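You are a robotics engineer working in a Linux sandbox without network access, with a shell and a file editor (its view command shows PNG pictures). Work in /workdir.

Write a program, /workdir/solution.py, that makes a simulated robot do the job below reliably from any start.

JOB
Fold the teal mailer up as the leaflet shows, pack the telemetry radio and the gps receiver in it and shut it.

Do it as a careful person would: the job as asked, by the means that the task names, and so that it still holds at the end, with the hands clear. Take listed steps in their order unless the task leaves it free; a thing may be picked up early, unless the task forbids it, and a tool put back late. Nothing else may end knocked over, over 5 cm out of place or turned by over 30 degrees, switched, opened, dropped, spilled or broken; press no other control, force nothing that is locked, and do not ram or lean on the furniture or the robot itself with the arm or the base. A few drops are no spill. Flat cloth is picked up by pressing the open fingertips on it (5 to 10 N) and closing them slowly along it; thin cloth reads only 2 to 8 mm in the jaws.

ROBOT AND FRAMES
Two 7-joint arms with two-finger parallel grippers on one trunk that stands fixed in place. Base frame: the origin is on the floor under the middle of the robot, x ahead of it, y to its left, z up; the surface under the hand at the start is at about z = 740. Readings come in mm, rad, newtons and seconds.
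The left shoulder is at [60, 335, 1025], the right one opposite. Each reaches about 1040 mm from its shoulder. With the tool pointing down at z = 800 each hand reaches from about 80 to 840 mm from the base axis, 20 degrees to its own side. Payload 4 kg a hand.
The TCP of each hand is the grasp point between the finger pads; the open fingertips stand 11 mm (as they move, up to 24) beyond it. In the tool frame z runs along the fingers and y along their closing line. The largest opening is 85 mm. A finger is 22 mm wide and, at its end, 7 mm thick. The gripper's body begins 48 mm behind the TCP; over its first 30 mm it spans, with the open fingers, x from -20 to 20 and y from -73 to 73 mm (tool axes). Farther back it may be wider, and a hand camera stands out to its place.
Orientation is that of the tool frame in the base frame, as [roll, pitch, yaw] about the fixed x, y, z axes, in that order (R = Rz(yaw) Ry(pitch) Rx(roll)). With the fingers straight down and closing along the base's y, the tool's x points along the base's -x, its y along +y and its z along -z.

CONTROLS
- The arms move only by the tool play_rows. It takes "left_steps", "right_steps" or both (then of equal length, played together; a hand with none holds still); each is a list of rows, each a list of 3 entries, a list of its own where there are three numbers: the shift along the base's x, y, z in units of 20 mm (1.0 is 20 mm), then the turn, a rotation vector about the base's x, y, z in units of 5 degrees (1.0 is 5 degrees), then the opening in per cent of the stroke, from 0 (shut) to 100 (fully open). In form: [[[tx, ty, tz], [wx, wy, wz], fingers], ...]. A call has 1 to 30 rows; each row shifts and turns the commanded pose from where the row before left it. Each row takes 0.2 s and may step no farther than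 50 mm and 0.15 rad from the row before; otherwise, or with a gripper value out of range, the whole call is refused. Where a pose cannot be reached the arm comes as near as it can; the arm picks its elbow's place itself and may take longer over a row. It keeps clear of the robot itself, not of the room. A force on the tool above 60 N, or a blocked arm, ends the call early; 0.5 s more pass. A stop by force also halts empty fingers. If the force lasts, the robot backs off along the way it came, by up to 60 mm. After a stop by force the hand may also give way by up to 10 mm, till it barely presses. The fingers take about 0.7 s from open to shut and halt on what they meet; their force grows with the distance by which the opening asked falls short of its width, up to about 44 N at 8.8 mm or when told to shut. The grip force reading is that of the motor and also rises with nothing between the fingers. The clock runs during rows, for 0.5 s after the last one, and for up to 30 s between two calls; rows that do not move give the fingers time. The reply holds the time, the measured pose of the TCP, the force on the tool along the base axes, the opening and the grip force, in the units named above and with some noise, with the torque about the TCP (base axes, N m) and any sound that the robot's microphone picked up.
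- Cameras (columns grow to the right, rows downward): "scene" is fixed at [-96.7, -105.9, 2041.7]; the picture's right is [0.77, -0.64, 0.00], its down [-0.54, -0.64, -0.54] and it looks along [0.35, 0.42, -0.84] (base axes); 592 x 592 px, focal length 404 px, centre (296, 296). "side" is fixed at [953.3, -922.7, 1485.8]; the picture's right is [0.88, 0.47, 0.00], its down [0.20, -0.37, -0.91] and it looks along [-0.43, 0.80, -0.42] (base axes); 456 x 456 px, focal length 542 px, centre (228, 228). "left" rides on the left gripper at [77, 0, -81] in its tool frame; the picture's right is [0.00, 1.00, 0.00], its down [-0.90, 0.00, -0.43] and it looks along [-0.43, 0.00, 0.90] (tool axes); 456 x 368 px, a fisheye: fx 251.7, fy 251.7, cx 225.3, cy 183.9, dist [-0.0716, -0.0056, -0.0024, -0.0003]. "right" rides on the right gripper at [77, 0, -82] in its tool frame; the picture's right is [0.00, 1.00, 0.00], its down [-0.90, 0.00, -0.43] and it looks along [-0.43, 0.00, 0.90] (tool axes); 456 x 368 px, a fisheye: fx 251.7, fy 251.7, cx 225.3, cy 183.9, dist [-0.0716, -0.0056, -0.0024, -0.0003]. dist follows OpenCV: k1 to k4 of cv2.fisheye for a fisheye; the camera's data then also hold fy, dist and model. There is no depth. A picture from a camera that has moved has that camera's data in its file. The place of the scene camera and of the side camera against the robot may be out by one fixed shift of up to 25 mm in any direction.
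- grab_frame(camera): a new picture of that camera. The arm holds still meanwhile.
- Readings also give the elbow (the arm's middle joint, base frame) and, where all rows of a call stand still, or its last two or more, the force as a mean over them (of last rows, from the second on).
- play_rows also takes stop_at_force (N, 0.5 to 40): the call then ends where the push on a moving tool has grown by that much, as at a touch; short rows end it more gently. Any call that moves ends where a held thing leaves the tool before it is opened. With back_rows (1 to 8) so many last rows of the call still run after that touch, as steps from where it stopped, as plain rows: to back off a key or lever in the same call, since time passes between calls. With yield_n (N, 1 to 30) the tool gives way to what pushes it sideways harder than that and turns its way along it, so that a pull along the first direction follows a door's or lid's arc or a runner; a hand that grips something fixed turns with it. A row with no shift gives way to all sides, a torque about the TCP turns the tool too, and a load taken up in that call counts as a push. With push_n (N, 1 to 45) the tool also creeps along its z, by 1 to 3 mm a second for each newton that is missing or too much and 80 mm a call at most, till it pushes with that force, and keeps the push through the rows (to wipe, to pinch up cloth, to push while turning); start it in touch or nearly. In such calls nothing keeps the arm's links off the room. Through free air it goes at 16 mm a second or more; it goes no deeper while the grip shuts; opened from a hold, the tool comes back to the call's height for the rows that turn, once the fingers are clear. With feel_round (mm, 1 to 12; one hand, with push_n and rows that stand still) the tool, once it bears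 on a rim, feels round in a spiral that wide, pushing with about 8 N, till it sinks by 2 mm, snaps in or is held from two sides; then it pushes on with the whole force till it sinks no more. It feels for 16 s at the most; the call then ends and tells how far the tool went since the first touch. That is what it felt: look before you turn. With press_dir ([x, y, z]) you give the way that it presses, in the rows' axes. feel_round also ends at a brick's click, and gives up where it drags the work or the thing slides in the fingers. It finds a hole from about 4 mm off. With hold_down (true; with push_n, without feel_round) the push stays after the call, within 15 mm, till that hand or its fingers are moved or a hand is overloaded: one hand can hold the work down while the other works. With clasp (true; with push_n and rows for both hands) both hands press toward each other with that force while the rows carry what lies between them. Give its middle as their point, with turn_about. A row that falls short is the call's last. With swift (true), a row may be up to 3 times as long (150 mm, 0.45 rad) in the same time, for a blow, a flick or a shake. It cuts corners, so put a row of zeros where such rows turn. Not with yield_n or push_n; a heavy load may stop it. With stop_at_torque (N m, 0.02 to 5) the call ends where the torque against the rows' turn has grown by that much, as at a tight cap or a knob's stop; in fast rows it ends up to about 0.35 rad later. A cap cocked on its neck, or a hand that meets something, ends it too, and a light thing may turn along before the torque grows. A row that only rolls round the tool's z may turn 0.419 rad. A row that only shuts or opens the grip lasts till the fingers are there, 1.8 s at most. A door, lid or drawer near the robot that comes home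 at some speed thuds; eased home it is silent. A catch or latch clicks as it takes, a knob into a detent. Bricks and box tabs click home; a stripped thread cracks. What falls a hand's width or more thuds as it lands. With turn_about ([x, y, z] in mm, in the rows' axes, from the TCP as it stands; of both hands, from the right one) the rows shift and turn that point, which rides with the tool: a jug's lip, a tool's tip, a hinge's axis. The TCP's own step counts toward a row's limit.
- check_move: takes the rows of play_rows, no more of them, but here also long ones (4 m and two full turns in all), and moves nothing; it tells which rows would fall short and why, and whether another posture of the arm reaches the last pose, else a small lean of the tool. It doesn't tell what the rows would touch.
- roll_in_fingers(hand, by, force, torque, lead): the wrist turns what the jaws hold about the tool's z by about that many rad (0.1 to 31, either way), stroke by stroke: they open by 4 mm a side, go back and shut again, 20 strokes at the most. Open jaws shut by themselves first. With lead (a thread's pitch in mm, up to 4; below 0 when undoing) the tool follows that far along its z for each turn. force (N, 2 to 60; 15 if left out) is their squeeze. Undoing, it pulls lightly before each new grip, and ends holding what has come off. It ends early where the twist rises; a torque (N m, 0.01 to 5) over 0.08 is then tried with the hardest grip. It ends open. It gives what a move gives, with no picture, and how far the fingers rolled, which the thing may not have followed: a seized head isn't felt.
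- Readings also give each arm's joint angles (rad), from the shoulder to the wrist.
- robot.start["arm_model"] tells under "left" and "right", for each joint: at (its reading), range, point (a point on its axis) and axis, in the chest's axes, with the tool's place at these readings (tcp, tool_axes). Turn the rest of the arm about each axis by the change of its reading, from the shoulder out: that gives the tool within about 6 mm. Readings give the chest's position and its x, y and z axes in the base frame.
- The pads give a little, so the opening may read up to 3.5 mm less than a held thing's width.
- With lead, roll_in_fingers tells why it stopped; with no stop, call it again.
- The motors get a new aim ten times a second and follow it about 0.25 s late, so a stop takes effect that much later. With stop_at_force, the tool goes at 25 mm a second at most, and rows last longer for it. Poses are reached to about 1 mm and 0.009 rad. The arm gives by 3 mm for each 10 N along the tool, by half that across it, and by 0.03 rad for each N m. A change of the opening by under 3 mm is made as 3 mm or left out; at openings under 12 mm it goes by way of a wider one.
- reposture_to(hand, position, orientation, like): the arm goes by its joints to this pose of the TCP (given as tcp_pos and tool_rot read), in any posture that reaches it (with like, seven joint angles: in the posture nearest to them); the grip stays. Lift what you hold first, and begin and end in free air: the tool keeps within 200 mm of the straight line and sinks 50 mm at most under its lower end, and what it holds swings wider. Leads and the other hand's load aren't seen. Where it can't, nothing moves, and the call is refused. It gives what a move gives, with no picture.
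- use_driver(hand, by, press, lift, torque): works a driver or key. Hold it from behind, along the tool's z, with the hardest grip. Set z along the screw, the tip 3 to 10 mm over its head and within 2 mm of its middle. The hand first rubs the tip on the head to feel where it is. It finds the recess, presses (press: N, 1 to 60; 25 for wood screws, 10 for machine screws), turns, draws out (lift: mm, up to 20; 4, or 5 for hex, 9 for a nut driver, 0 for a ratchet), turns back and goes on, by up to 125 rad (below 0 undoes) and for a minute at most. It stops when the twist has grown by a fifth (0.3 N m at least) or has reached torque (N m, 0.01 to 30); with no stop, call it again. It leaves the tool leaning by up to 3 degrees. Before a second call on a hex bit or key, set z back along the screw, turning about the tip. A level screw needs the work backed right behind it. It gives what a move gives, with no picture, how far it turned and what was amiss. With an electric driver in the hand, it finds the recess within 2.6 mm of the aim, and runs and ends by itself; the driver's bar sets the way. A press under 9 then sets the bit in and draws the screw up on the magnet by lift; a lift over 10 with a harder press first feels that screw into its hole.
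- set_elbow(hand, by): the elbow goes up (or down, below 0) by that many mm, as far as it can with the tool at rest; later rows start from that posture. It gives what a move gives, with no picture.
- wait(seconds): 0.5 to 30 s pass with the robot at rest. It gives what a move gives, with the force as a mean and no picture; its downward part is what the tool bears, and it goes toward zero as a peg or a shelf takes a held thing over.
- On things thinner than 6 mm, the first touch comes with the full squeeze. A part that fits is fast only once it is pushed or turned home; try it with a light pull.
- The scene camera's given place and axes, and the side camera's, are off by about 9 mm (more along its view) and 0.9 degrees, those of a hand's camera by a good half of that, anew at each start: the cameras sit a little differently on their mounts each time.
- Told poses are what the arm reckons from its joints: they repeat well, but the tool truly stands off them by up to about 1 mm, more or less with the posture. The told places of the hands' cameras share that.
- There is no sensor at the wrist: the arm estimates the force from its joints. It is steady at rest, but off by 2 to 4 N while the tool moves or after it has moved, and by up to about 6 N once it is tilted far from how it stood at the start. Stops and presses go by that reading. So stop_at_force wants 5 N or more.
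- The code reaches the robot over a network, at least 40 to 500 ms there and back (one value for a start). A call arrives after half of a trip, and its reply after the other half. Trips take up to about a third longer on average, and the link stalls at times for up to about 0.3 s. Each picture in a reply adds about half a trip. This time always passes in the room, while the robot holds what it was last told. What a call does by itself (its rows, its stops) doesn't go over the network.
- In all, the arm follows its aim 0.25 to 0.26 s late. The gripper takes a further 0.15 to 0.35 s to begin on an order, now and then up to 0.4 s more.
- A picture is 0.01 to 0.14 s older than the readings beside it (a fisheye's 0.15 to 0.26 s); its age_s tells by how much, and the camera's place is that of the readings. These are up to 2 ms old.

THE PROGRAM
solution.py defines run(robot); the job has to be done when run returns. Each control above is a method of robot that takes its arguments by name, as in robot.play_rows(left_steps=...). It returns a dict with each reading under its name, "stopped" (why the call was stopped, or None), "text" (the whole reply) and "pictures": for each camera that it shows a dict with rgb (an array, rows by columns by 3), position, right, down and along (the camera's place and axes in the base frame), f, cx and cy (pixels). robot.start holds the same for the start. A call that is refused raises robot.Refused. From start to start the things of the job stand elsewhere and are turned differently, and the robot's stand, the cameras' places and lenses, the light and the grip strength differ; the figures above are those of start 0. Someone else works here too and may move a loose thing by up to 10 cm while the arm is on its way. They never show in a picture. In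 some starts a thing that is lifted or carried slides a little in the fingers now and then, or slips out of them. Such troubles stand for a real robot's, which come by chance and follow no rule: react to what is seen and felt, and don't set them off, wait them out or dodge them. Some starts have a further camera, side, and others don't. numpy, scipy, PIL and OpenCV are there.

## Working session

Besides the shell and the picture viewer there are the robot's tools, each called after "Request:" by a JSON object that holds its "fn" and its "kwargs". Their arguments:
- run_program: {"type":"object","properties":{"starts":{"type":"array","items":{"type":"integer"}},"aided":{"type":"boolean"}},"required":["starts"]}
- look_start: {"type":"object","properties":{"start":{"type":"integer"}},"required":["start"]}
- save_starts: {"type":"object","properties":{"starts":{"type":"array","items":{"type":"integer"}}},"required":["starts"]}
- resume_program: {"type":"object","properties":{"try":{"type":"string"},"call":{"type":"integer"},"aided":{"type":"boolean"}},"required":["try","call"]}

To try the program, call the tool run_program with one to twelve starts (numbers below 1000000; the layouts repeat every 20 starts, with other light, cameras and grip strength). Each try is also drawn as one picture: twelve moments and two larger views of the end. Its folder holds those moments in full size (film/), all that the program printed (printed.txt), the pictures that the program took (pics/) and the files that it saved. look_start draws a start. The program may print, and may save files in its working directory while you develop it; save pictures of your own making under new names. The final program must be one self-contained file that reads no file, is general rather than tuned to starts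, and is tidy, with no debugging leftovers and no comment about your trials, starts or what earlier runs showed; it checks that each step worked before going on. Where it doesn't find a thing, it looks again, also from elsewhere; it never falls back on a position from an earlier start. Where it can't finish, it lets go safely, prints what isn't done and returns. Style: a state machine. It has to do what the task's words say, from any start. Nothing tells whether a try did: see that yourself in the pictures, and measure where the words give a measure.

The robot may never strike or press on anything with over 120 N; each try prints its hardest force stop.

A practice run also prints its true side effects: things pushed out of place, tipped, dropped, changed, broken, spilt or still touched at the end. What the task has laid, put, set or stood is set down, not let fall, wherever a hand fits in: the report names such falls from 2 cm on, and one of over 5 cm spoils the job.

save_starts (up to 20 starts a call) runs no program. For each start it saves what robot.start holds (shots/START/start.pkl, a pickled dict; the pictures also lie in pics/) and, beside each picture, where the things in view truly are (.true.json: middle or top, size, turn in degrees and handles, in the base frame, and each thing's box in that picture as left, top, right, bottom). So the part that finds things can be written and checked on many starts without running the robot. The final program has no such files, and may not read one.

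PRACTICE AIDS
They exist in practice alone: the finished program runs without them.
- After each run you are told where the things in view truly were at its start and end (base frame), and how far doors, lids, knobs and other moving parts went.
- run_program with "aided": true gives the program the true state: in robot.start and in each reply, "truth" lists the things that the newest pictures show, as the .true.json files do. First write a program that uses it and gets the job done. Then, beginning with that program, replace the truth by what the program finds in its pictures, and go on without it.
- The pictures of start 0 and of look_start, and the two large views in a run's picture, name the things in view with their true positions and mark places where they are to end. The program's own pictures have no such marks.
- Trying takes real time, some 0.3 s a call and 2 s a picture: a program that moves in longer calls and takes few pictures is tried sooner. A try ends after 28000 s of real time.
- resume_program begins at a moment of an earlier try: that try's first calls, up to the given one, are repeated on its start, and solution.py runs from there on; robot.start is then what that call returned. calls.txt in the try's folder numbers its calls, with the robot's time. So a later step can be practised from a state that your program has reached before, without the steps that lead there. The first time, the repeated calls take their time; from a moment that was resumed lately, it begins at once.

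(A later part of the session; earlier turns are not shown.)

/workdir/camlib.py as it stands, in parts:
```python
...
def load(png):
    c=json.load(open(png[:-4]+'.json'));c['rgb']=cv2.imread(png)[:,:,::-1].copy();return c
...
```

View /workdir/v/a.png

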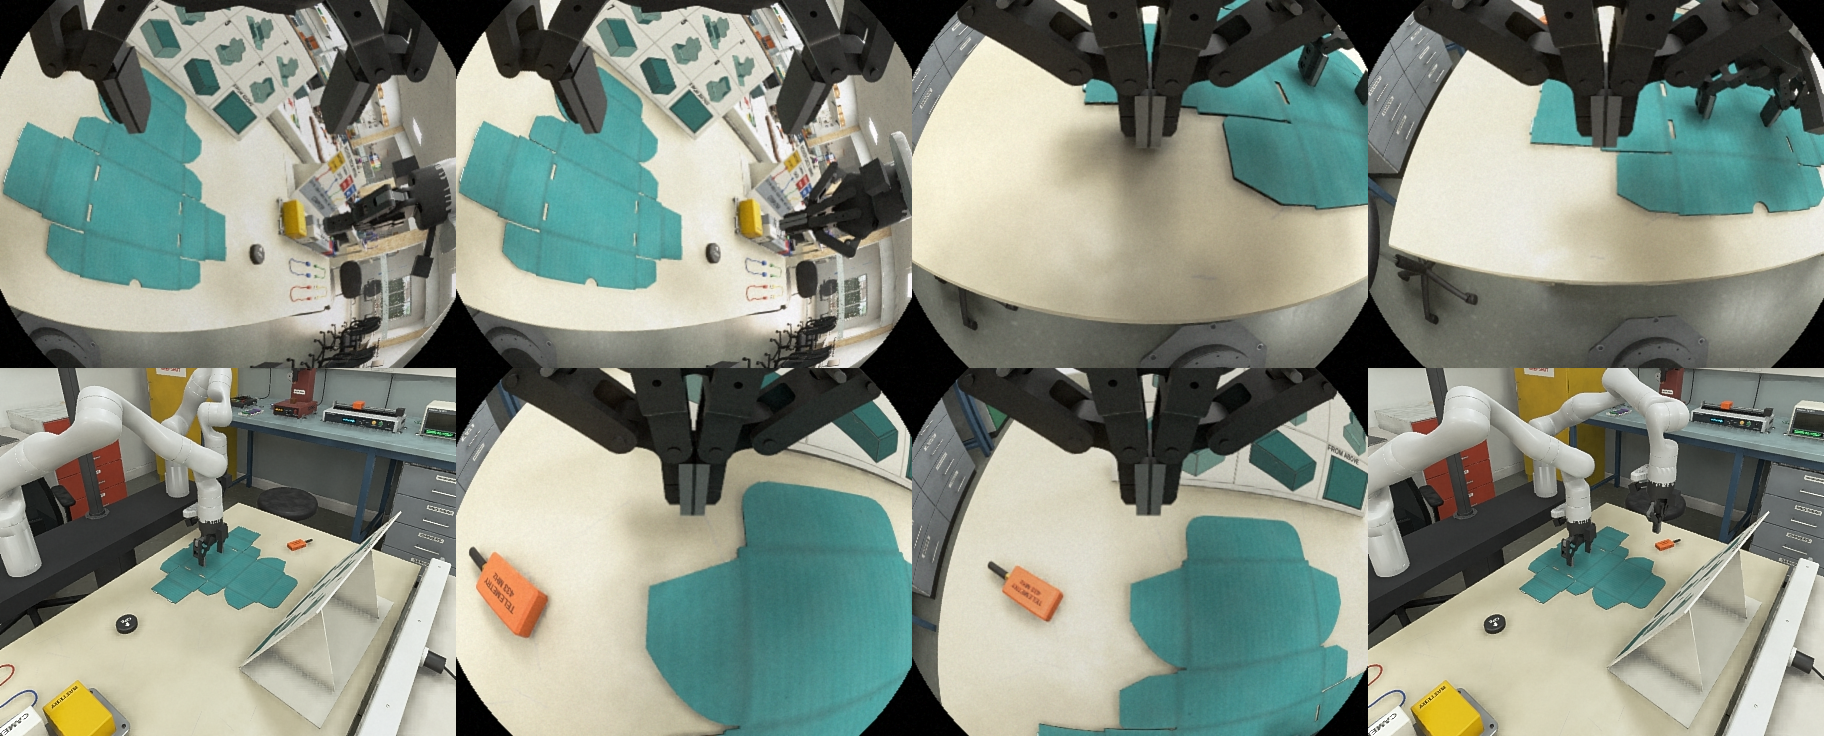

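```bash
cd /workdir && ls -la && cat dev/xlib.py && cat solution.py && cat ll && cat camlib.py
```

```text
total 48
drwxr-xr-x  8 agent agent 4096 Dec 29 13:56 .
drwxr-xr-x 22 root  root  4096 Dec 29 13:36 ..
-rw-r--r--  1 agent agent  917 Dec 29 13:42 camlib.py
drwxr-xr-x  3 agent agent 4096 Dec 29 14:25 dev
-rwxr-xr-x  1 agent agent   89 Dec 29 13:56 ll
drwxr-xr-x  2 agent agent 4096 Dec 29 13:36 pics
drwxr-xr-x 12 agent agent 4096 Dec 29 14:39 runs
drwxr-xr-x 22 agent agent 4096 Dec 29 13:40 shots
-rw-r--r--  1 agent agent 2215 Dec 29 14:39 solution.py
drwxr-xr-x  3 agent agent 4096 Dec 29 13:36 start0
-rw-r--r--  1 agent agent  646 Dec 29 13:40 summ.py
drwxr-xr-x  2 agent agent 4096 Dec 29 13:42 v
"""experiment helpers (aided)"""
import numpy as np, pickle, os, cv2, time
from scipy.spatial.transform import Rotation as Rot
np.set_printoptions(precision=1,suppress=True,linewidth=220)
def unit(v): v=np.asarray(v,float); return v/np.linalg.norm(v)
def frame(z,x):
    z=unit(z); x=np.asarray(x,float); x=unit(x-z*(x@z)); return np.column_stack([x,np.cross(z,x),z])
def ext(w): return -33+np.sqrt(57.49**2-(w/2-5.7)**2)
def rot(ax,deg): return Rot.from_rotvec(unit(ax)*np.radians(deg)).as_matrix()
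SH={'teal mailer '+k:v for k,v in {'front wall':'F','back wall':'B','lid':'LID','tuck flap':'T','left lid wing':'LW','right lid wing':'RW','left front ear':'LFE','right front ear':'RFE','left back ear':'LBE','right back ear':'RBE','left outer wall':'LO','right outer wall':'RO','left wall top':'LT','right wall top':'RT','left inner wall':'LI','right inner wall':'RI'}.items()}
class X:
    def __init__(s,robot):
        s.robot=robot; s.r=robot.start; s.n=0; s.T={}; s.cmd={}; s.g={}; s.pics=[]; s.f=open('log.txt','w')
        for h in ('left','right'): s.sync(h); s.g[h]=s.r[h+'_width']
        s.truth(s.r)
    def sync(s,h): s.cmd[h]=s.meas(h)
    def meas(s,h): return np.array(s.r[h+'_tcp_pos']),Rot.from_euler('xyz',s.r[h+'_tool_rot']).as_matrix()
    def truth(s,r):
        t=r.get('truth') or []
        if isinstance(t,dict): t=t.get('things',[])
        s.last={x['name']:x for x in t}; s.T.update(s.last)
    def setM(s,c=None,yaw=None):
        m=s.T['teal mailer']; c=m['centre'] if c is None else c; yaw=m['yaw'] if yaw is None else yaw
        s.o=np.array([c[0],c[1],740.]); s.M=rot([0,0,1],yaw)
    def W(s,p): return s.o+s.M@np.asarray(p,float)
    def tipM(s,h):
        p,R=s.meas(h); return (p+R[:,2]*ext(s.r[h+'_width'])-s.o)@s.M
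    def ang(s):
        m=s.last.get('teal mailer')
        return ' '.join(f"{SH[k]}={v['now']:.1f}" for k,v in sorted(s.last.items()) if k in SH and abs(v['now'])>0.6)+(f" | {m['centre']} {m['yaw']} t{m['tilt']}" if m else '')
    def call(s,name,**k):
        r=getattr(s.robot,name)(**k); s.n+=1; s.truth(r)
        if 'left_tcp_pos' in r: s.r=r
        return r
    def log(s,tag,h):
        r=s.r; extra=[l for l in r['text'].split('\n') if not l.startswith(('time_s','left_','right_','chest','left joints','right joints'))]
        print(f"#{s.n} {tag} {h[0]} tip{s.tipM(h)} err{(s.meas(h)[0]-s.cmd[h][0])@s.M} F{np.array(r[h+'_contact_force'])@s.M} w{r[h+'_width']} {s.ang()} {[e[:60] for e in extra] or ''}",file=s.f,flush=True)
    def rows(s,h,wps,step,turn):
        p0,R0=s.cmd[h]; g0=s.g[h]; out=[]
        for p,R,g in wps:
            d=p-p0; w=Rot.from_matrix(R@R0.T).as_rotvec()
            n=max(1,int(np.ceil(max(np.linalg.norm(d)/step,np.linalg.norm(w)/turn))))
            q=np.round(np.outer(np.arange(n+1)/n,d),1)
            out+=[[list(e/20),list(np.degrees(w)/n/5),float(np.clip(g/0.85,0,100))] for e in np.diff(q,axis=0)]; p0,R0,g0=p0+q[-1],R,g
        s.cmd[h]=(p0,R0); s.g[h]=g0
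        return out
    def go(s,h,wps,step=35,turn=0.13,tag=None,**k):
        """waypoints: (tip in mailer frame, R in mailer frame, opening mm)"""
        w=[(s.W(p)-(s.M@R)[:,2]*ext(g),s.M@R,g) for p,R,g in wps]
        rows=s.rows(h,w,step,turn)
        while rows:
            r=s.call('play_rows',**{h+'_steps':rows[:30]},**k); rows=rows[30:]
            if r['stopped']: s.sync(h); break
        if k.get('push_n') or k.get('yield_n'): s.sync(h)
        if tag: s.log(tag,h)
        return r
    def snap(s,*cams):
        for c in cams:
            r=s.call('grab_frame',camera=c); s.pics.append(r['pictures'][c]['rgb'] if c in('scene','side') else r['pictures'][c]['rgb'][::-1,::-1])
    def sheet(s,name='sheet.png',cols=4):
        ims=[cv2.resize(np.ascontiguousarray(p[:,:,::-1]),(456,368 if p.shape[0]==368 else 456))[-368:] for p in s.pics]
        while len(ims)%cols: ims.append(np.zeros_like(ims[0]))
        if ims: cv2.imwrite(name,np.vstack([np.hstack(ims[i:i+cols]) for i in range(0,len(ims),cols)]))
import sys; sys.path.insert(0,'/workdir/dev')
from xlib import *
def run(robot):
    x=X(robot); x.setM()
    D=frame([0,0,-1],[0,-1,0])
    # pictures of the right hand with the left camera
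    x.go('right',[([110,-40,230],D,0)])
    x.go('left',[([-120,-40,250],rot([0,1,0],-55)@frame([0,0,-1],[-0.01,-1,0])@rot([0,0,1],0),85)])
    x.snap('left'); pk=[(x.r,x.robot.grab_frame(camera='left')['pictures']['left'])]
    x.go('right',[([110,-40,230],rot([0,0,1],-90)@D,0)]); x.snap('left'); pk.append((x.r,x.robot.grab_frame(camera='left')['pictures']['left']))
    pickle.dump(pk,open('hand.pkl','wb'))
    x.go('left',[([-200,-80,200],D,0)])
    x.go('right',[([60,-20,150],D,85),([0,0,6],D,85)])
    x.go('right',[([0,0,5],D,85)]*3,push_n=8,press_dir=[0,0,-1],tag='press')
    x.go('right',[([0,-20,2.5],D,85)],step=8,push_n=8,press_dir=[0,0,-1],tag='drag')
    x.go('right',[([0,-20,2.5],rot([0,0,1],-20)@D,85)],push_n=8,press_dir=[0,0,-1],turn=0.06,tag='turn')
    x.go('right',[([0,-20,2.5],D,85)],push_n=8,press_dir=[0,0,-1],turn=0.06,tag='turn')
    x.go('right',[([0,-20,15],D,85)]); x.setM()
    x.go('right',[([0,0,15],D,85),([0,0,5],D,85)])
    x.go('right',[([0,0,4],D,85)]*4,push_n=42,press_dir=[0,0,-1],hold_down=True,tag='hold')
    x.setM()
    def arc(a,i=9,r=88): A=np.radians(a); return ([-88-r*np.cos(A),-49.5-11+i,-0.3+r*np.sin(A)],D,0)
    x.go('left',[([-176,-68,30],D,0),([-176,-68,-0.3],D,0)]); x.snap('left')
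    x.go('left',[arc(0),arc(0)],step=6,tag='edge')
    for l in ((3,6),(10,15),(22,30),(38,45),(52,60)):
        x.go('left',[arc(a) for a in l],step=15,tag=f'arc{l}')
    x.go('left',[([-150,-90,80],D,0)],tag='release'); x.log('hold','right')
    x.snap('left','side')
    x.go('left',[([-170,-60,140],D,0),([-170,200,140],D,0),([-100,237,30],D,0)]); x.snap('left'); x.setM()
    def arc(a,i=8,r=183): A=np.radians(a); return ([-72-7+i,54+r*np.cos(A),-0.3+r*np.sin(A)],D,0)
    x.go('left',[([-88,237,-0.3],D,0),arc(0),arc(0)],step=6,tag='edge')
    for l in ((2,4),(7,10),(14,18),(24,30),(35,40)):
        x.go('left',[arc(a) for a in l],step=20,tag=f'arc{l}')
    x.go('left',[([-110,200,120],D,0)],tag='release'); x.log('hold','right')
    x.snap('left','side')
    x.sheet()
#!/bin/bash
cut -c1-${2:-200} $(ls -d /workdir/runs/* | tail -${1:-1} | head -1)/log.txt
import numpy as np,cv2,json
def project(c,P):
    d=np.asarray(P,float)-np.asarray(c['position'])
    x=d@np.asarray(c['right']);y=d@np.asarray(c['down']);z=d@np.asarray(c['along'])
    if c.get('model')=='fisheye':
        r=np.hypot(x,y)+1e-9;t=np.arctan2(r,z);k=c['dist'];t2=t*t
        s=t*(1+t2*(k[0]+t2*(k[1]+t2*(k[2]+t2*k[3]))))/r
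        s=np.where(t>1.3,1e3,s)
        return np.stack([c['cx']+c['f']*x*s,c['cy']+c.get('fy',c['f'])*y*s],-1)
    return np.stack([c['cx']+c['f']*x/z,c['cy']+c['f']*y/z],-1)
def load(png):
    c=json.load(open(png[:-4]+'.json'));c['rgb']=cv2.imread(png)[:,:,::-1].copy();return c
def rect(c,o,ex,ey,xr,yr,s):
    xs=np.arange(xr[0],xr[1],1/s);ys=np.arange(yr[1],yr[0],-1/s)
    X,Y=np.meshgrid(xs,ys);P=np.asarray(o)+X[...,None]*np.asarray(ex)+Y[...,None]*np.asarray(ey)
    uv=project(c,P).astype(np.float32)
    return cv2.remap(c['rgb'],uv[...,0],uv[...,1],cv2.INTER_CUBIC)
```

View /workdir/start0/pics/000_scene.png

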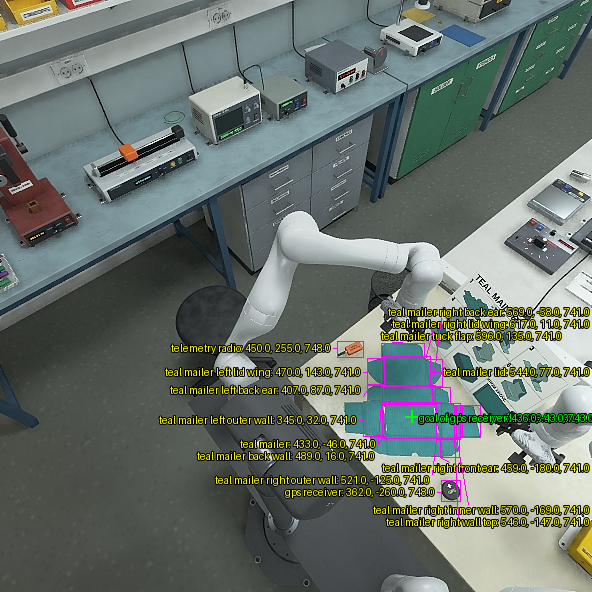

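View /workdir/start0/pics/000_side.png

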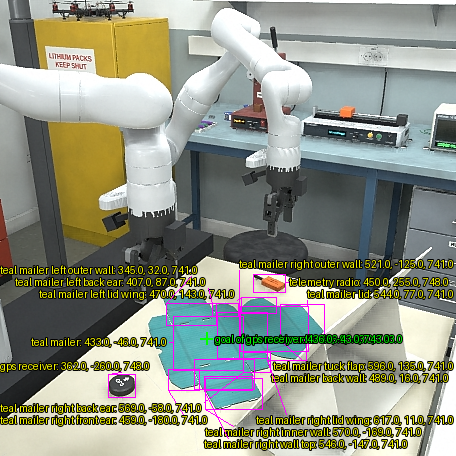

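```bash
cd /workdir && cat summ.py && python3 summ.py; ls v runs; python3 -c "
import json
t=json.load(open('shots/5/pics/000_scene.true.json'))
t=t if isinstance(t,list) else t.get('things')
for x in t[:30]:
    if x['name'] in('teal mailer','teal mailer front wall','teal mailer left inner wall','telemetry radio','gps receiver') or 'mailer' not in x['name']: print(x)
"
```

```text
import json,glob,pickle,numpy as np
for s in range(20):
    d=pickle.load(open(f'shots/{s}/start.pkl','rb'))
    T={}
    for f in glob.glob(f'shots/{s}/pics/*.true.json'):
        for t in json.load(open(f))['things']: T[t['name']]=t
    m=T['teal mailer']
    print(s,m['centre'],m['size'],m['yaw'],'inside',T['teal mailer inside']['size'],'radio',T['telemetry radio']['centre'],T['telemetry radio']['size'],T['telemetry radio']['yaw'],'gps',T['gps receiver']['centre'],T['gps receiver']['size'],list(d['pictures']),[k for k in T if not k.startswith('teal')][2:])
    print('    L',d['left_tcp_pos'],'R',d['right_tcp_pos'],d['chest position'])
0 [433.0, -46.0, 741.0] [176.0, 108.0, 3.0] -42.0 inside [132.0, 81.0] radio [450.0, 255.0, 748.0] [95.0, 32.0, 16.0] 165.0 gps [362.0, -260.0, 748.0] [52.0, 52.0, 16.0] ['scene', 'right', 'left', 'side'] []
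    L [521.9, 150.7, 973.7] R [471.7, -270.1, 1016.8] [0.1, -0.1, 1024.9]
1 [426.0, 43.0, 741.0] [176.0, 108.0, 3.0] -78.0 inside [132.0, 81.0] radio [511.0, 325.0, 748.0] [95.0, 32.0, 16.0] -122.0 gps [443.0, -304.0, 748.0] [52.0, 52.0, 16.0] ['scene', 'right', 'left', 'side'] []
    L [418.6, 189.6, 1077.6] R [434.6, -149.6, 1057.5] [-0.2, -0.0, 1024.8]
2 [584.0, 25.0, 741.0] [176.0, 108.0, 3.0] -62.0 inside [132.0, 81.0] radio [368.0, 195.0, 748.0] [95.0, 32.0, 16.0] -73.0 gps [807.0, -212.0, 748.0] [52.0, 52.0, 16.0] ['scene', 'right', 'left', 'side'] ['leaflet']
    L [512.3, 181.6, 1013.3] R [418.3, -190.9, 1072.5] [-0.1, -0.0, 1024.8]
3 [414.0, -33.0, 741.0] [176.0, 108.0, 3.0] -112.0 inside [132.0, 81.0] radio [481.0, 231.0, 748.0] [95.0, 32.0, 16.0] -25.0 gps [515.0, -328.0, 748.0] [52.0, 52.0, 16.0] ['scene', 'right', 'left', 'side'] []
    L [436.6, 146.2, 1063.5] R [495.4, -292.8, 992.6] [0.0, -0.1, 1024.7]
4 [573.0, 41.0, 741.0] [176.0, 108.0, 3.0] 25.0 inside [132.0, 81.0] radio [707.0, 335.0, 748.0] [95.0, 32.0, 16.0] -61.0 gps [646.0, -132.0, 748.0] [52.0, 52.0, 16.0] ['scene', 'right', 'left', 'side'] []
    L [506.1, 349.0, 1054.6] R [516.8, -167.8, 1026.9] [0.0, 0.0, 1024.9]
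5 [502.0, 51.0, 741.0] [176.0, 108.0, 3.0] -88.0 inside [132.0, 81.0] radio [673.0, 293.0, 748.0] [95.0, 32.0, 16.0] 66.0 gps [495.0, -283.0, 748.0] [52.0, 52.0, 16.0] ['scene', 'right', 'left', 'side'] []
    L [496.1, 221.9, 979.6] R [502.4, -207.3, 1036.7] [-0.1, 0.0, 1024.6]
6 [538.0, -125.0, 741.0] [176.0, 108.0, 3.0] 57.0 inside [132.0, 81.0] radio [594.0, 179.0, 748.0] [95.0, 32.0, 16.0] -71.0 gps [558.0, -343.0, 748.0] [52.0, 52.0, 16.0] ['scene', 'right', 'left', 'side'] []
    L [459.9, 586.0, 1027.0] R [517.1, -355.0, 992.7] [0.0, -0.2, 1024.9]
7 [453.0, -107.0, 741.0] [176.0, 108.0, 3.0] 140.0 inside [132.0, 81.0] radio [547.0, 89.0, 748.0] [95.0, 32.0, 16.0] -156.0 gps [495.0, -412.0, 748.0] [52.0, 52.0, 16.0] ['scene', 'right', 'left', 'side'] []
    L [451.9, 84.4, 1046.4] R [492.6, -408.3, 983.0] [-0.2, -0.1, 1024.9]
8 [535.0, 170.0, 741.0] [176.0, 108.0, 3.0] -141.0 inside [132.0, 81.0] radio [590.0, 368.0, 748.0] [95.0, 32.0, 16.0] 14.0 gps [492.0, -306.0, 748.0] [52.0, 52.0, 16.0] ['scene', 'right', 'left', 'side'] []
    L [509.1, 368.4, 991.4] R [442.3, -125.7, 1059.9] [-0.2, -0.0, 1024.7]
9 [493.0, 52.0, 741.0] [176.0, 108.0, 3.0] -97.0 inside [132.0, 81.0] radio [593.0, 336.0, 748.0] [95.0, 32.0, 16.0] -71.0 gps [533.0, -284.0, 748.0] [52.0, 52.0, 16.0] ['scene', 'right', 'left', 'side'] []
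    L [474.8, 264.2, 1071.8] R [447.4, -106.1, 1049.2] [-0.1, 0.0, 1024.8]
10 [403.0, 94.0, 741.0] [176.0, 108.0, 3.0] 147.0 inside [132.0, 81.0] radio [481.0, 309.0, 748.0] [95.0, 32.0, 16.0] -92.0 gps [413.0, -278.0, 748.0] [52.0, 52.0, 16.0] ['scene', 'right', 'left', 'side'] []
    L [556.4, 337.1, 981.8] R [451.7, -84.0, 1053.1] [0.2, 0.1, 1024.8]
11 [532.0, -214.0, 741.0] [176.0, 108.0, 3.0] -34.0 inside [132.0, 81.0] radio [455.0, 177.0, 748.0] [95.0, 32.0, 16.0] 117.0 gps [597.0, -456.0, 748.0] [52.0, 52.0, 16.0] ['scene', 'right', 'left', 'side'] []
    L [457.9, 47.1, 975.6] R [396.3, -422.9, 1040.2] [-0.2, 0.1, 1024.8]
12 [429.0, 70.0, 741.0] [176.0, 108.0, 3.0] -72.0 inside [132.0, 81.0] radio [549.0, 310.0, 748.0] [95.0, 32.0, 16.0] 161.0 gps [694.0, -42.0, 748.0] [52.0, 52.0, 16.0] ['scene', 'right', 'left', 'side'] []
    L [532.2, 433.8, 1020.3] R [459.2, -586.8, 1042.0] [-0.0, -0.2, 1025.0]
13 [537.0, -39.0, 741.0] [176.0, 108.0, 3.0] -115.0 inside [132.0, 81.0] radio [473.0, 221.0, 748.0] [95.0, 32.0, 16.0] 11.0 gps [551.0, -268.0, 748.0] [52.0, 52.0, 16.0] ['scene', 'right', 'left', 'side'] []
    L [446.0, 112.4, 1051.7] R [536.2, -324.7, 984.1] [0.0, -0.0, 1024.8]
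14 [570.0, -25.0, 741.0] [176.0, 108.0, 3.0] -132.0 inside [132.0, 81.0] radio [525.0, 203.0, 748.0] [95.0, 32.0, 16.0] -58.0 gps [625.0, -354.0, 748.0] [52.0, 52.0, 16.0] ['scene', 'right', 'left', 'side'] []
    L [511.9, 182.3, 998.0] R [473.1, -267.2, 1047.5] [0.0, 0.1, 1024.7]
15 [502.0, -68.0, 741.0] [176.0, 108.0, 3.0] -69.0 inside [132.0, 81.0] radio [581.0, 179.0, 748.0] [95.0, 32.0, 16.0] -18.0 gps [528.0, -351.0, 748.0] [52.0, 52.0, 16.0] ['scene', 'right', 'left', 'side'] []
    L [442.0, 129.4, 1075.6] R [480.7, -253.9, 1041.3] [-0.1, 0.0, 1024.8]
16 [566.0, -51.0, 741.0] [176.0, 108.0, 3.0] -152.0 inside [132.0, 81.0] radio [714.0, 232.0, 748.0] [95.0, 32.0, 16.0] 149.0 gps [458.0, -308.0, 748.0] [52.0, 52.0, 16.0] ['scene', 'right', 'left', 'side'] []
    L [517.4, 166.1, 1011.5] R [490.9, -305.2, 977.6] [-0.1, -0.2, 1024.6]
17 [579.0, 80.0, 741.0] [176.0, 108.0, 3.0] 160.0 inside [132.0, 81.0] radio [491.0, 300.0, 748.0] [95.0, 32.0, 16.0] -59.0 gps [608.0, -241.0, 748.0] [52.0, 52.0, 16.0] ['scene', 'right', 'left', 'side'] []
    L [482.9, 248.1, 1038.7] R [441.4, -127.8, 1064.4] [-0.1, 0.0, 1024.7]
18 [336.0, 109.0, 741.0] [176.0, 108.0, 3.0] -67.0 inside [132.0, 81.0] radio [403.0, 397.0, 748.0] [95.0, 32.0, 16.0] 40.0 gps [549.0, -101.0, 748.0] [52.0, 52.0, 16.0] ['scene', 'right', 'left', 'side'] ['leaflet']
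    L [536.2, 528.9, 1018.9] R [455.1, -66.4, 1025.2] [0.0, 0.1, 1024.7]
19 [379.0, 10.0, 741.0] [176.0, 108.0, 3.0] -97.0 inside [132.0, 81.0] radio [421.0, 246.0, 748.0] [95.0, 32.0, 16.0] -126.0 gps [548.0, -338.0, 748.0] [52.0, 52.0, 16.0] ['scene', 'right', 'left', 'side'] []
    L [498.1, 216.8, 1002.9] R [504.8, -201.4, 988.8] [0.1, -0.1, 1024.9]
runs:
002_start0
003_start5
004_start5
005_start5
006_start5
007_start5
008_start5
009_start5
010_start5
011_start5

v:
a.png
b.png
h0.png
scenes0.png
scenes1.png
{'name': 'teal mailer', 'centre': [502.0, 51.0, 741.0], 'size': [176.0, 108.0, 3.0], 'yaw': -88.0, 'tilt': 0, 'foot_top_z': [740.0, 743.0], 'box': [345, 359, 401, 414]}
{'name': 'telemetry radio', 'centre': [673.0, 293.0, 748.0], 'size': [95.0, 32.0, 16.0], 'yaw': 66.0, 'tilt': 0, 'foot_top_z': [740.0, 756.0], 'box': [359, 311, 367, 325]}
{'name': 'gps receiver', 'centre': [495.0, -283.0, 748.0], 'size': [52.0, 52.0, 16.0], 'yaw': -111.0, 'tilt': 0, 'foot_top_z': [740.0, 756.0], 'box': [435, 453, 453, 470]}
{'name': 'teal mailer left inner wall', 'centre': [495.0, 234.0, 741.0], 'handles': [[494.0, 255.0, 741.0]], 'moves': 'turns', 'axis': [1.0, 0.04, 0.0], 'pivot': [496.0, 205.0, 741.0], 'now': 0.0, 'shut_open': [90.0, 0.0], 'box': [323, 338, 352, 365]}
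{'name': 'teal mailer front wall', 'centre': [419.0, 48.0, 741.0], 'moves': 'turns', 'axis': [-0.04, 1.0, 0.0], 'pivot': [448.0, 49.0, 741.0], 'now': 0.0, 'shut_open': [90.0, 0.0], 'box': [335, 379, 381, 425]}
```

```bash
cd /workdir && python3 -c "
import pickle,cv2,numpy as np
s=pickle.load(open('runs/002_start0/snaps.pkl','rb'))
print(type(s[0]), len(s))
def rgb(e):
    if isinstance(e,dict): return e['rgb'] if 'rgb' in e else e
    for k in e:
        if isinstance(k,dict) and 'rgb' in k: return k['rgb']
ims=[rgb(s[i])[::-1,::-1,::-1] for i in (0,1,2,3,4,5)]
cv2.imwrite('v/a.png',np.vstack([np.hstack(ims[:3]),np.hstack(ims[3:])]))
"
```

```text
<class 'tuple'> 15
```

View /workdir/v/a.png

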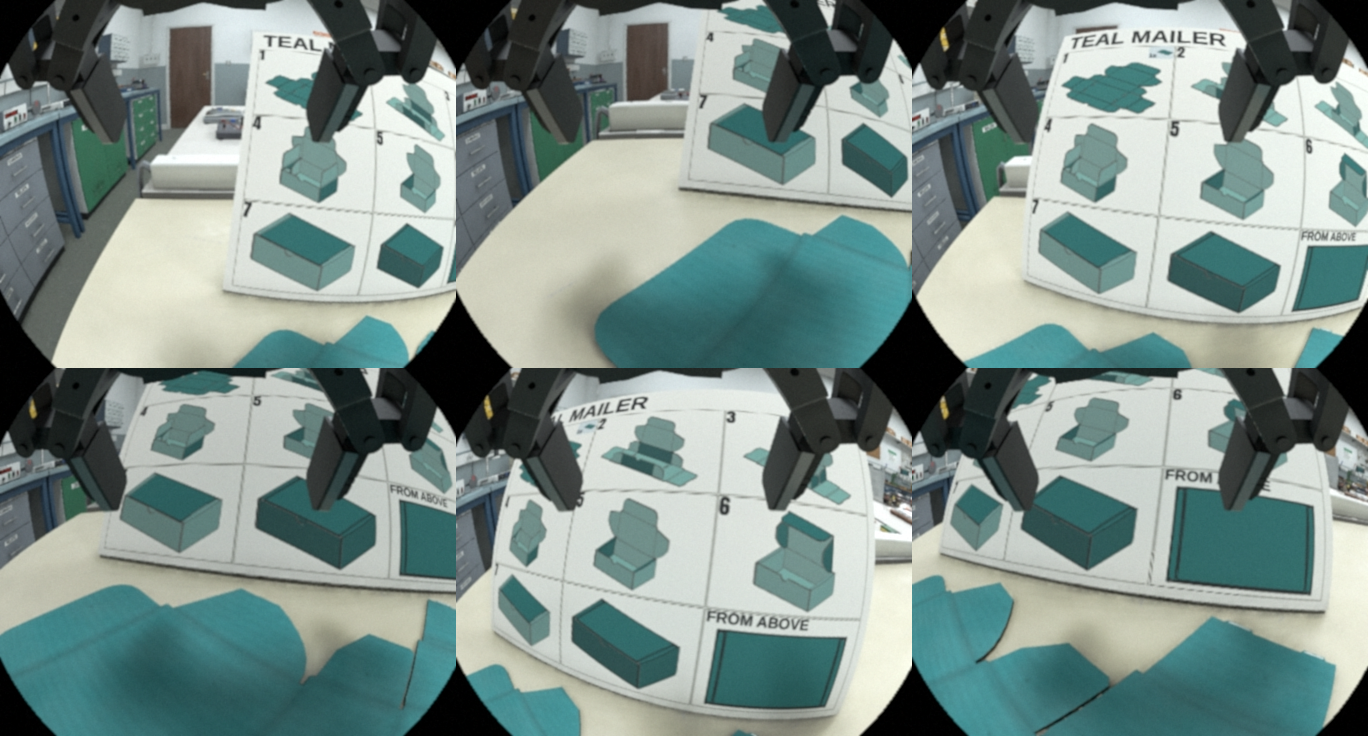

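View /workdir/v/scenes0.png

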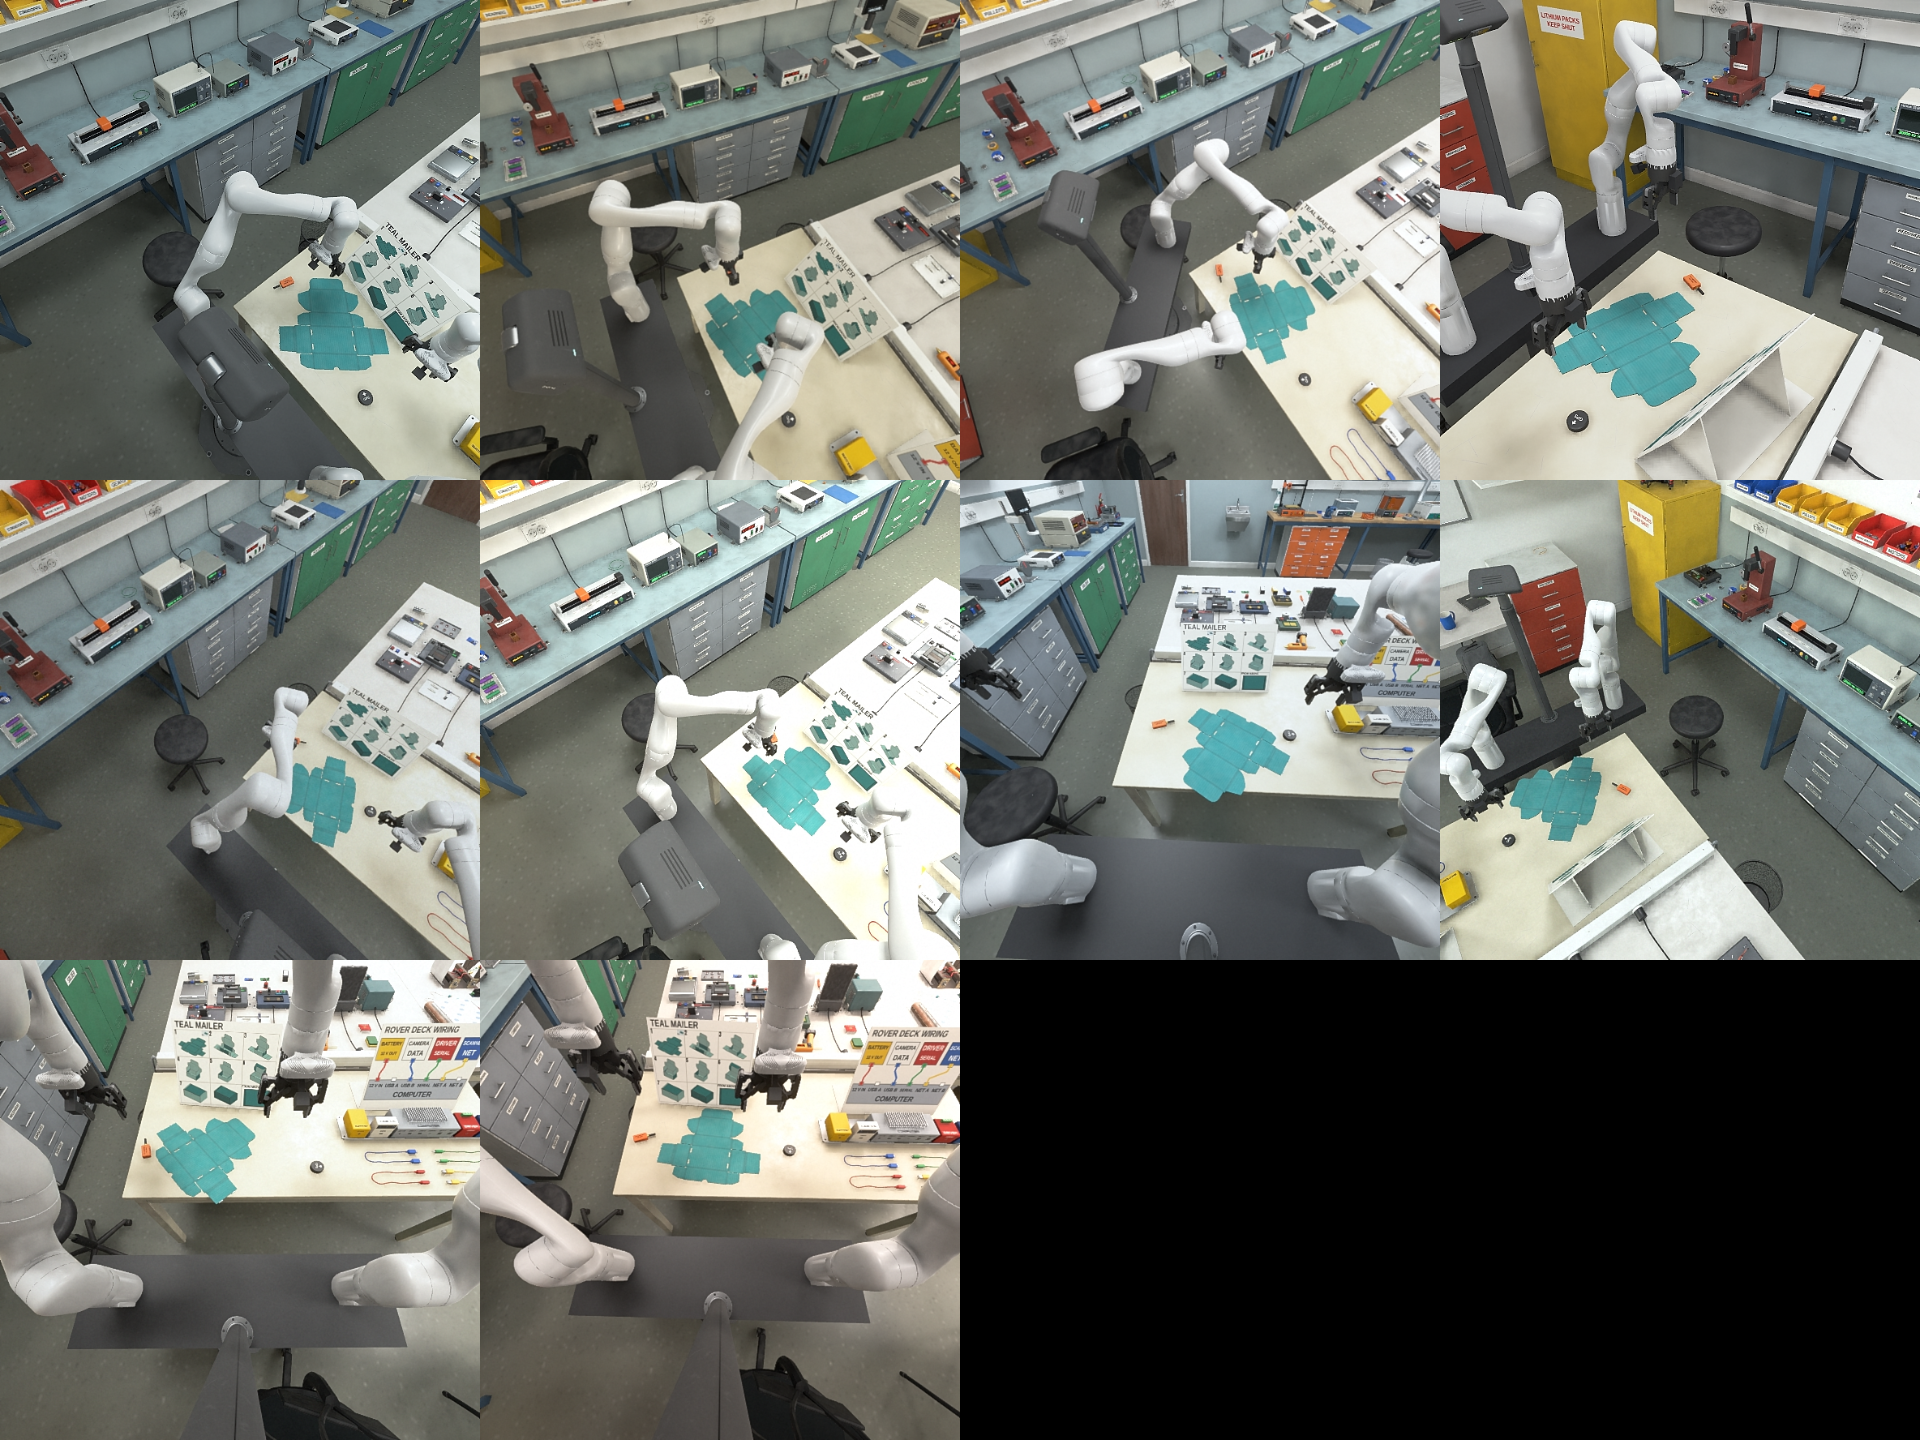

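```bash
cd /workdir && python3 -c "
import pickle,numpy as np
d=pickle.load(open('shots/5/start.pkl','rb'))
print(d.keys())
for h in ('left','right'):
    m=d['arm_model'][h]
    print(h, m.keys() if isinstance(m,dict) else type(m))
    for k,v in m.items():
        if isinstance(v,list) and isinstance(v[0],dict):
            for j in v: print('  ',j)
        else: print('  ',k,v)
print(d['text'][:1500])
"
python3 -c "
import pickle,cv2,numpy as np
s=pickle.load(open('runs/011_start5/hand.pkl','rb'))
ims=[cv2.resize(np.ascontiguousarray(p['rgb'][::-1,::-1,::-1]),None,fx=1.5,fy=1.5) for r,p in s]
cv2.imwrite('v/a.png',np.hstack(ims))
"
```

```text
dict_keys(['stopped', 'text', 'time_s', 'left_tcp_pos', 'left_tool_rot', 'left_contact_force', 'left_moment', 'left_width', 'left_finger_force', 'left_joint angles', 'left_elbow', 'right_tcp_pos', 'right_tool_rot', 'right_contact_force', 'right_moment', 'right_width', 'right_finger_force', 'right_joint angles', 'right_elbow', 'chest position', 'chest axes', 'pictures', 'arm_model'])
left dict_keys(['at', 'range', 'point', 'axis', 'slides', 'tcp', 'tool_axes'])
   at [-0.24644, 0.49672, -0.7456, 1.5687, 0.35291, 1.213, 2.57872]
   range [[-3.05433, 3.05433], [-2.19911, 2.19911], [-3.05433, 3.05433], [0.03491, 2.53073], [-3.05433, 3.05433], [-2.04204, 2.04204], [-3.05433, 3.05433]]
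   point [[60.0, 330.0, -128.4], [58.7, 335.2, 0.0], [154.4, 365.8, 184.9], [249.1, 384.8, 372.0], [411.8, 275.1, 301.4], [495.6, 222.0, 264.5], [495.9, 221.7, 97.1]]
   axis [[0.0, 0.0, -1.0], [-0.2439, 0.9698, 0.0], [0.4622, 0.1162, 0.8791], [0.3993, 0.8579, -0.3234], [0.7928, -0.5002, -0.3483], [0.5338, 0.8456, 0.0006], [0.002, -0.0005, -1.0]]
   slides [False, False, False, False, False, False, False]
   tcp [496.2, 221.7, -45.0]
   tool_axes [[-1.0, 0.0003, -0.002], [0.0003, 1.0, -0.0005], [0.002, -0.0005, -1.0]]
right dict_keys(['at', 'range', 'point', 'axis', 'slides', 'tcp', 'tool_axes'])
   at [-0.35168, 0.5784, -1.07268, 1.40342, 0.50475, 1.45072, 2.43316]
   range [[-3.05433, 3.05433], [-2.19911, 2.19911], [-3.05433, 3.05433], [0.03491, 2.53073], [-3.05433, 3.05433], [-2.04204, 2.04204], [-3.05433, 3.05433]]
   point [[60.0, -330.0, -128.4], [58.2, -335.0, 0.0], [163.9, -380.6, 176.2], [268.5, -415.8, 355.4], [422.4, -276.7, 333.9], [502.1, -208.1, 321.4], [502.3, -207.8, 153.9]]
   axis [[0.0, 0.0, 1.0], [0.3444, 0.9388, 0.0], [-0.5132, 0.1883, -0.8374], [-0.5261, 0.7019, 0.4802], [-0.7542, -0.646, 0.118], [-0.6505, 0.7595, 0.0], [-0.0014, -0.0011, 1.0]]
   slides [False, False, False, False, False, False, False]
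   tcp [502.5, -207.6, 11.9]
   tool_axes [[-1.0, 0.0002, -0.0014], [0.0002, 1.0, 0.0011], [0.0014, 0.0011, -1.0]]
time_s: 0.0
left_tcp_pos: [496.1, 221.9, 979.6]
left_tool_rot: [3.142, 0.002, 3.142]
left_contact_force: [0.0, 0.0, 0.0]
left_moment: [0.0, 0.0, 0.0]
left_width: 85.3
left_finger_force: 0.0
left_joint angles: [-0.246, 0.497, -0.745, 1.569, 0.353, 1.213, 2.58]
left_elbow: [249.2, 385.1, 1396.9]
right_tcp_pos: [502.4, -207.3, 1036.7]
right_tool_rot: [3.14, 0.002, 3.141]
right_contact_force: [0.0, 0.0, 0.0]
right_moment: [0.0, 0.0, 0.0]
right_width: 85.3
right_finger_force: 0.0
right_joint angles: [-0.351, 0.578, -1.073, 1.403, 0.504, 1.45, 2.433]
right_elbow: [269.2, -416.1, 1380.0]
chest position: [-0.1, 0.0, 1024.6]
chest axes: [[1.0, 0.0004, 0.0], [-0.0004, 1.0, 0.0], [0.0, 0.0, 1.0]]
```

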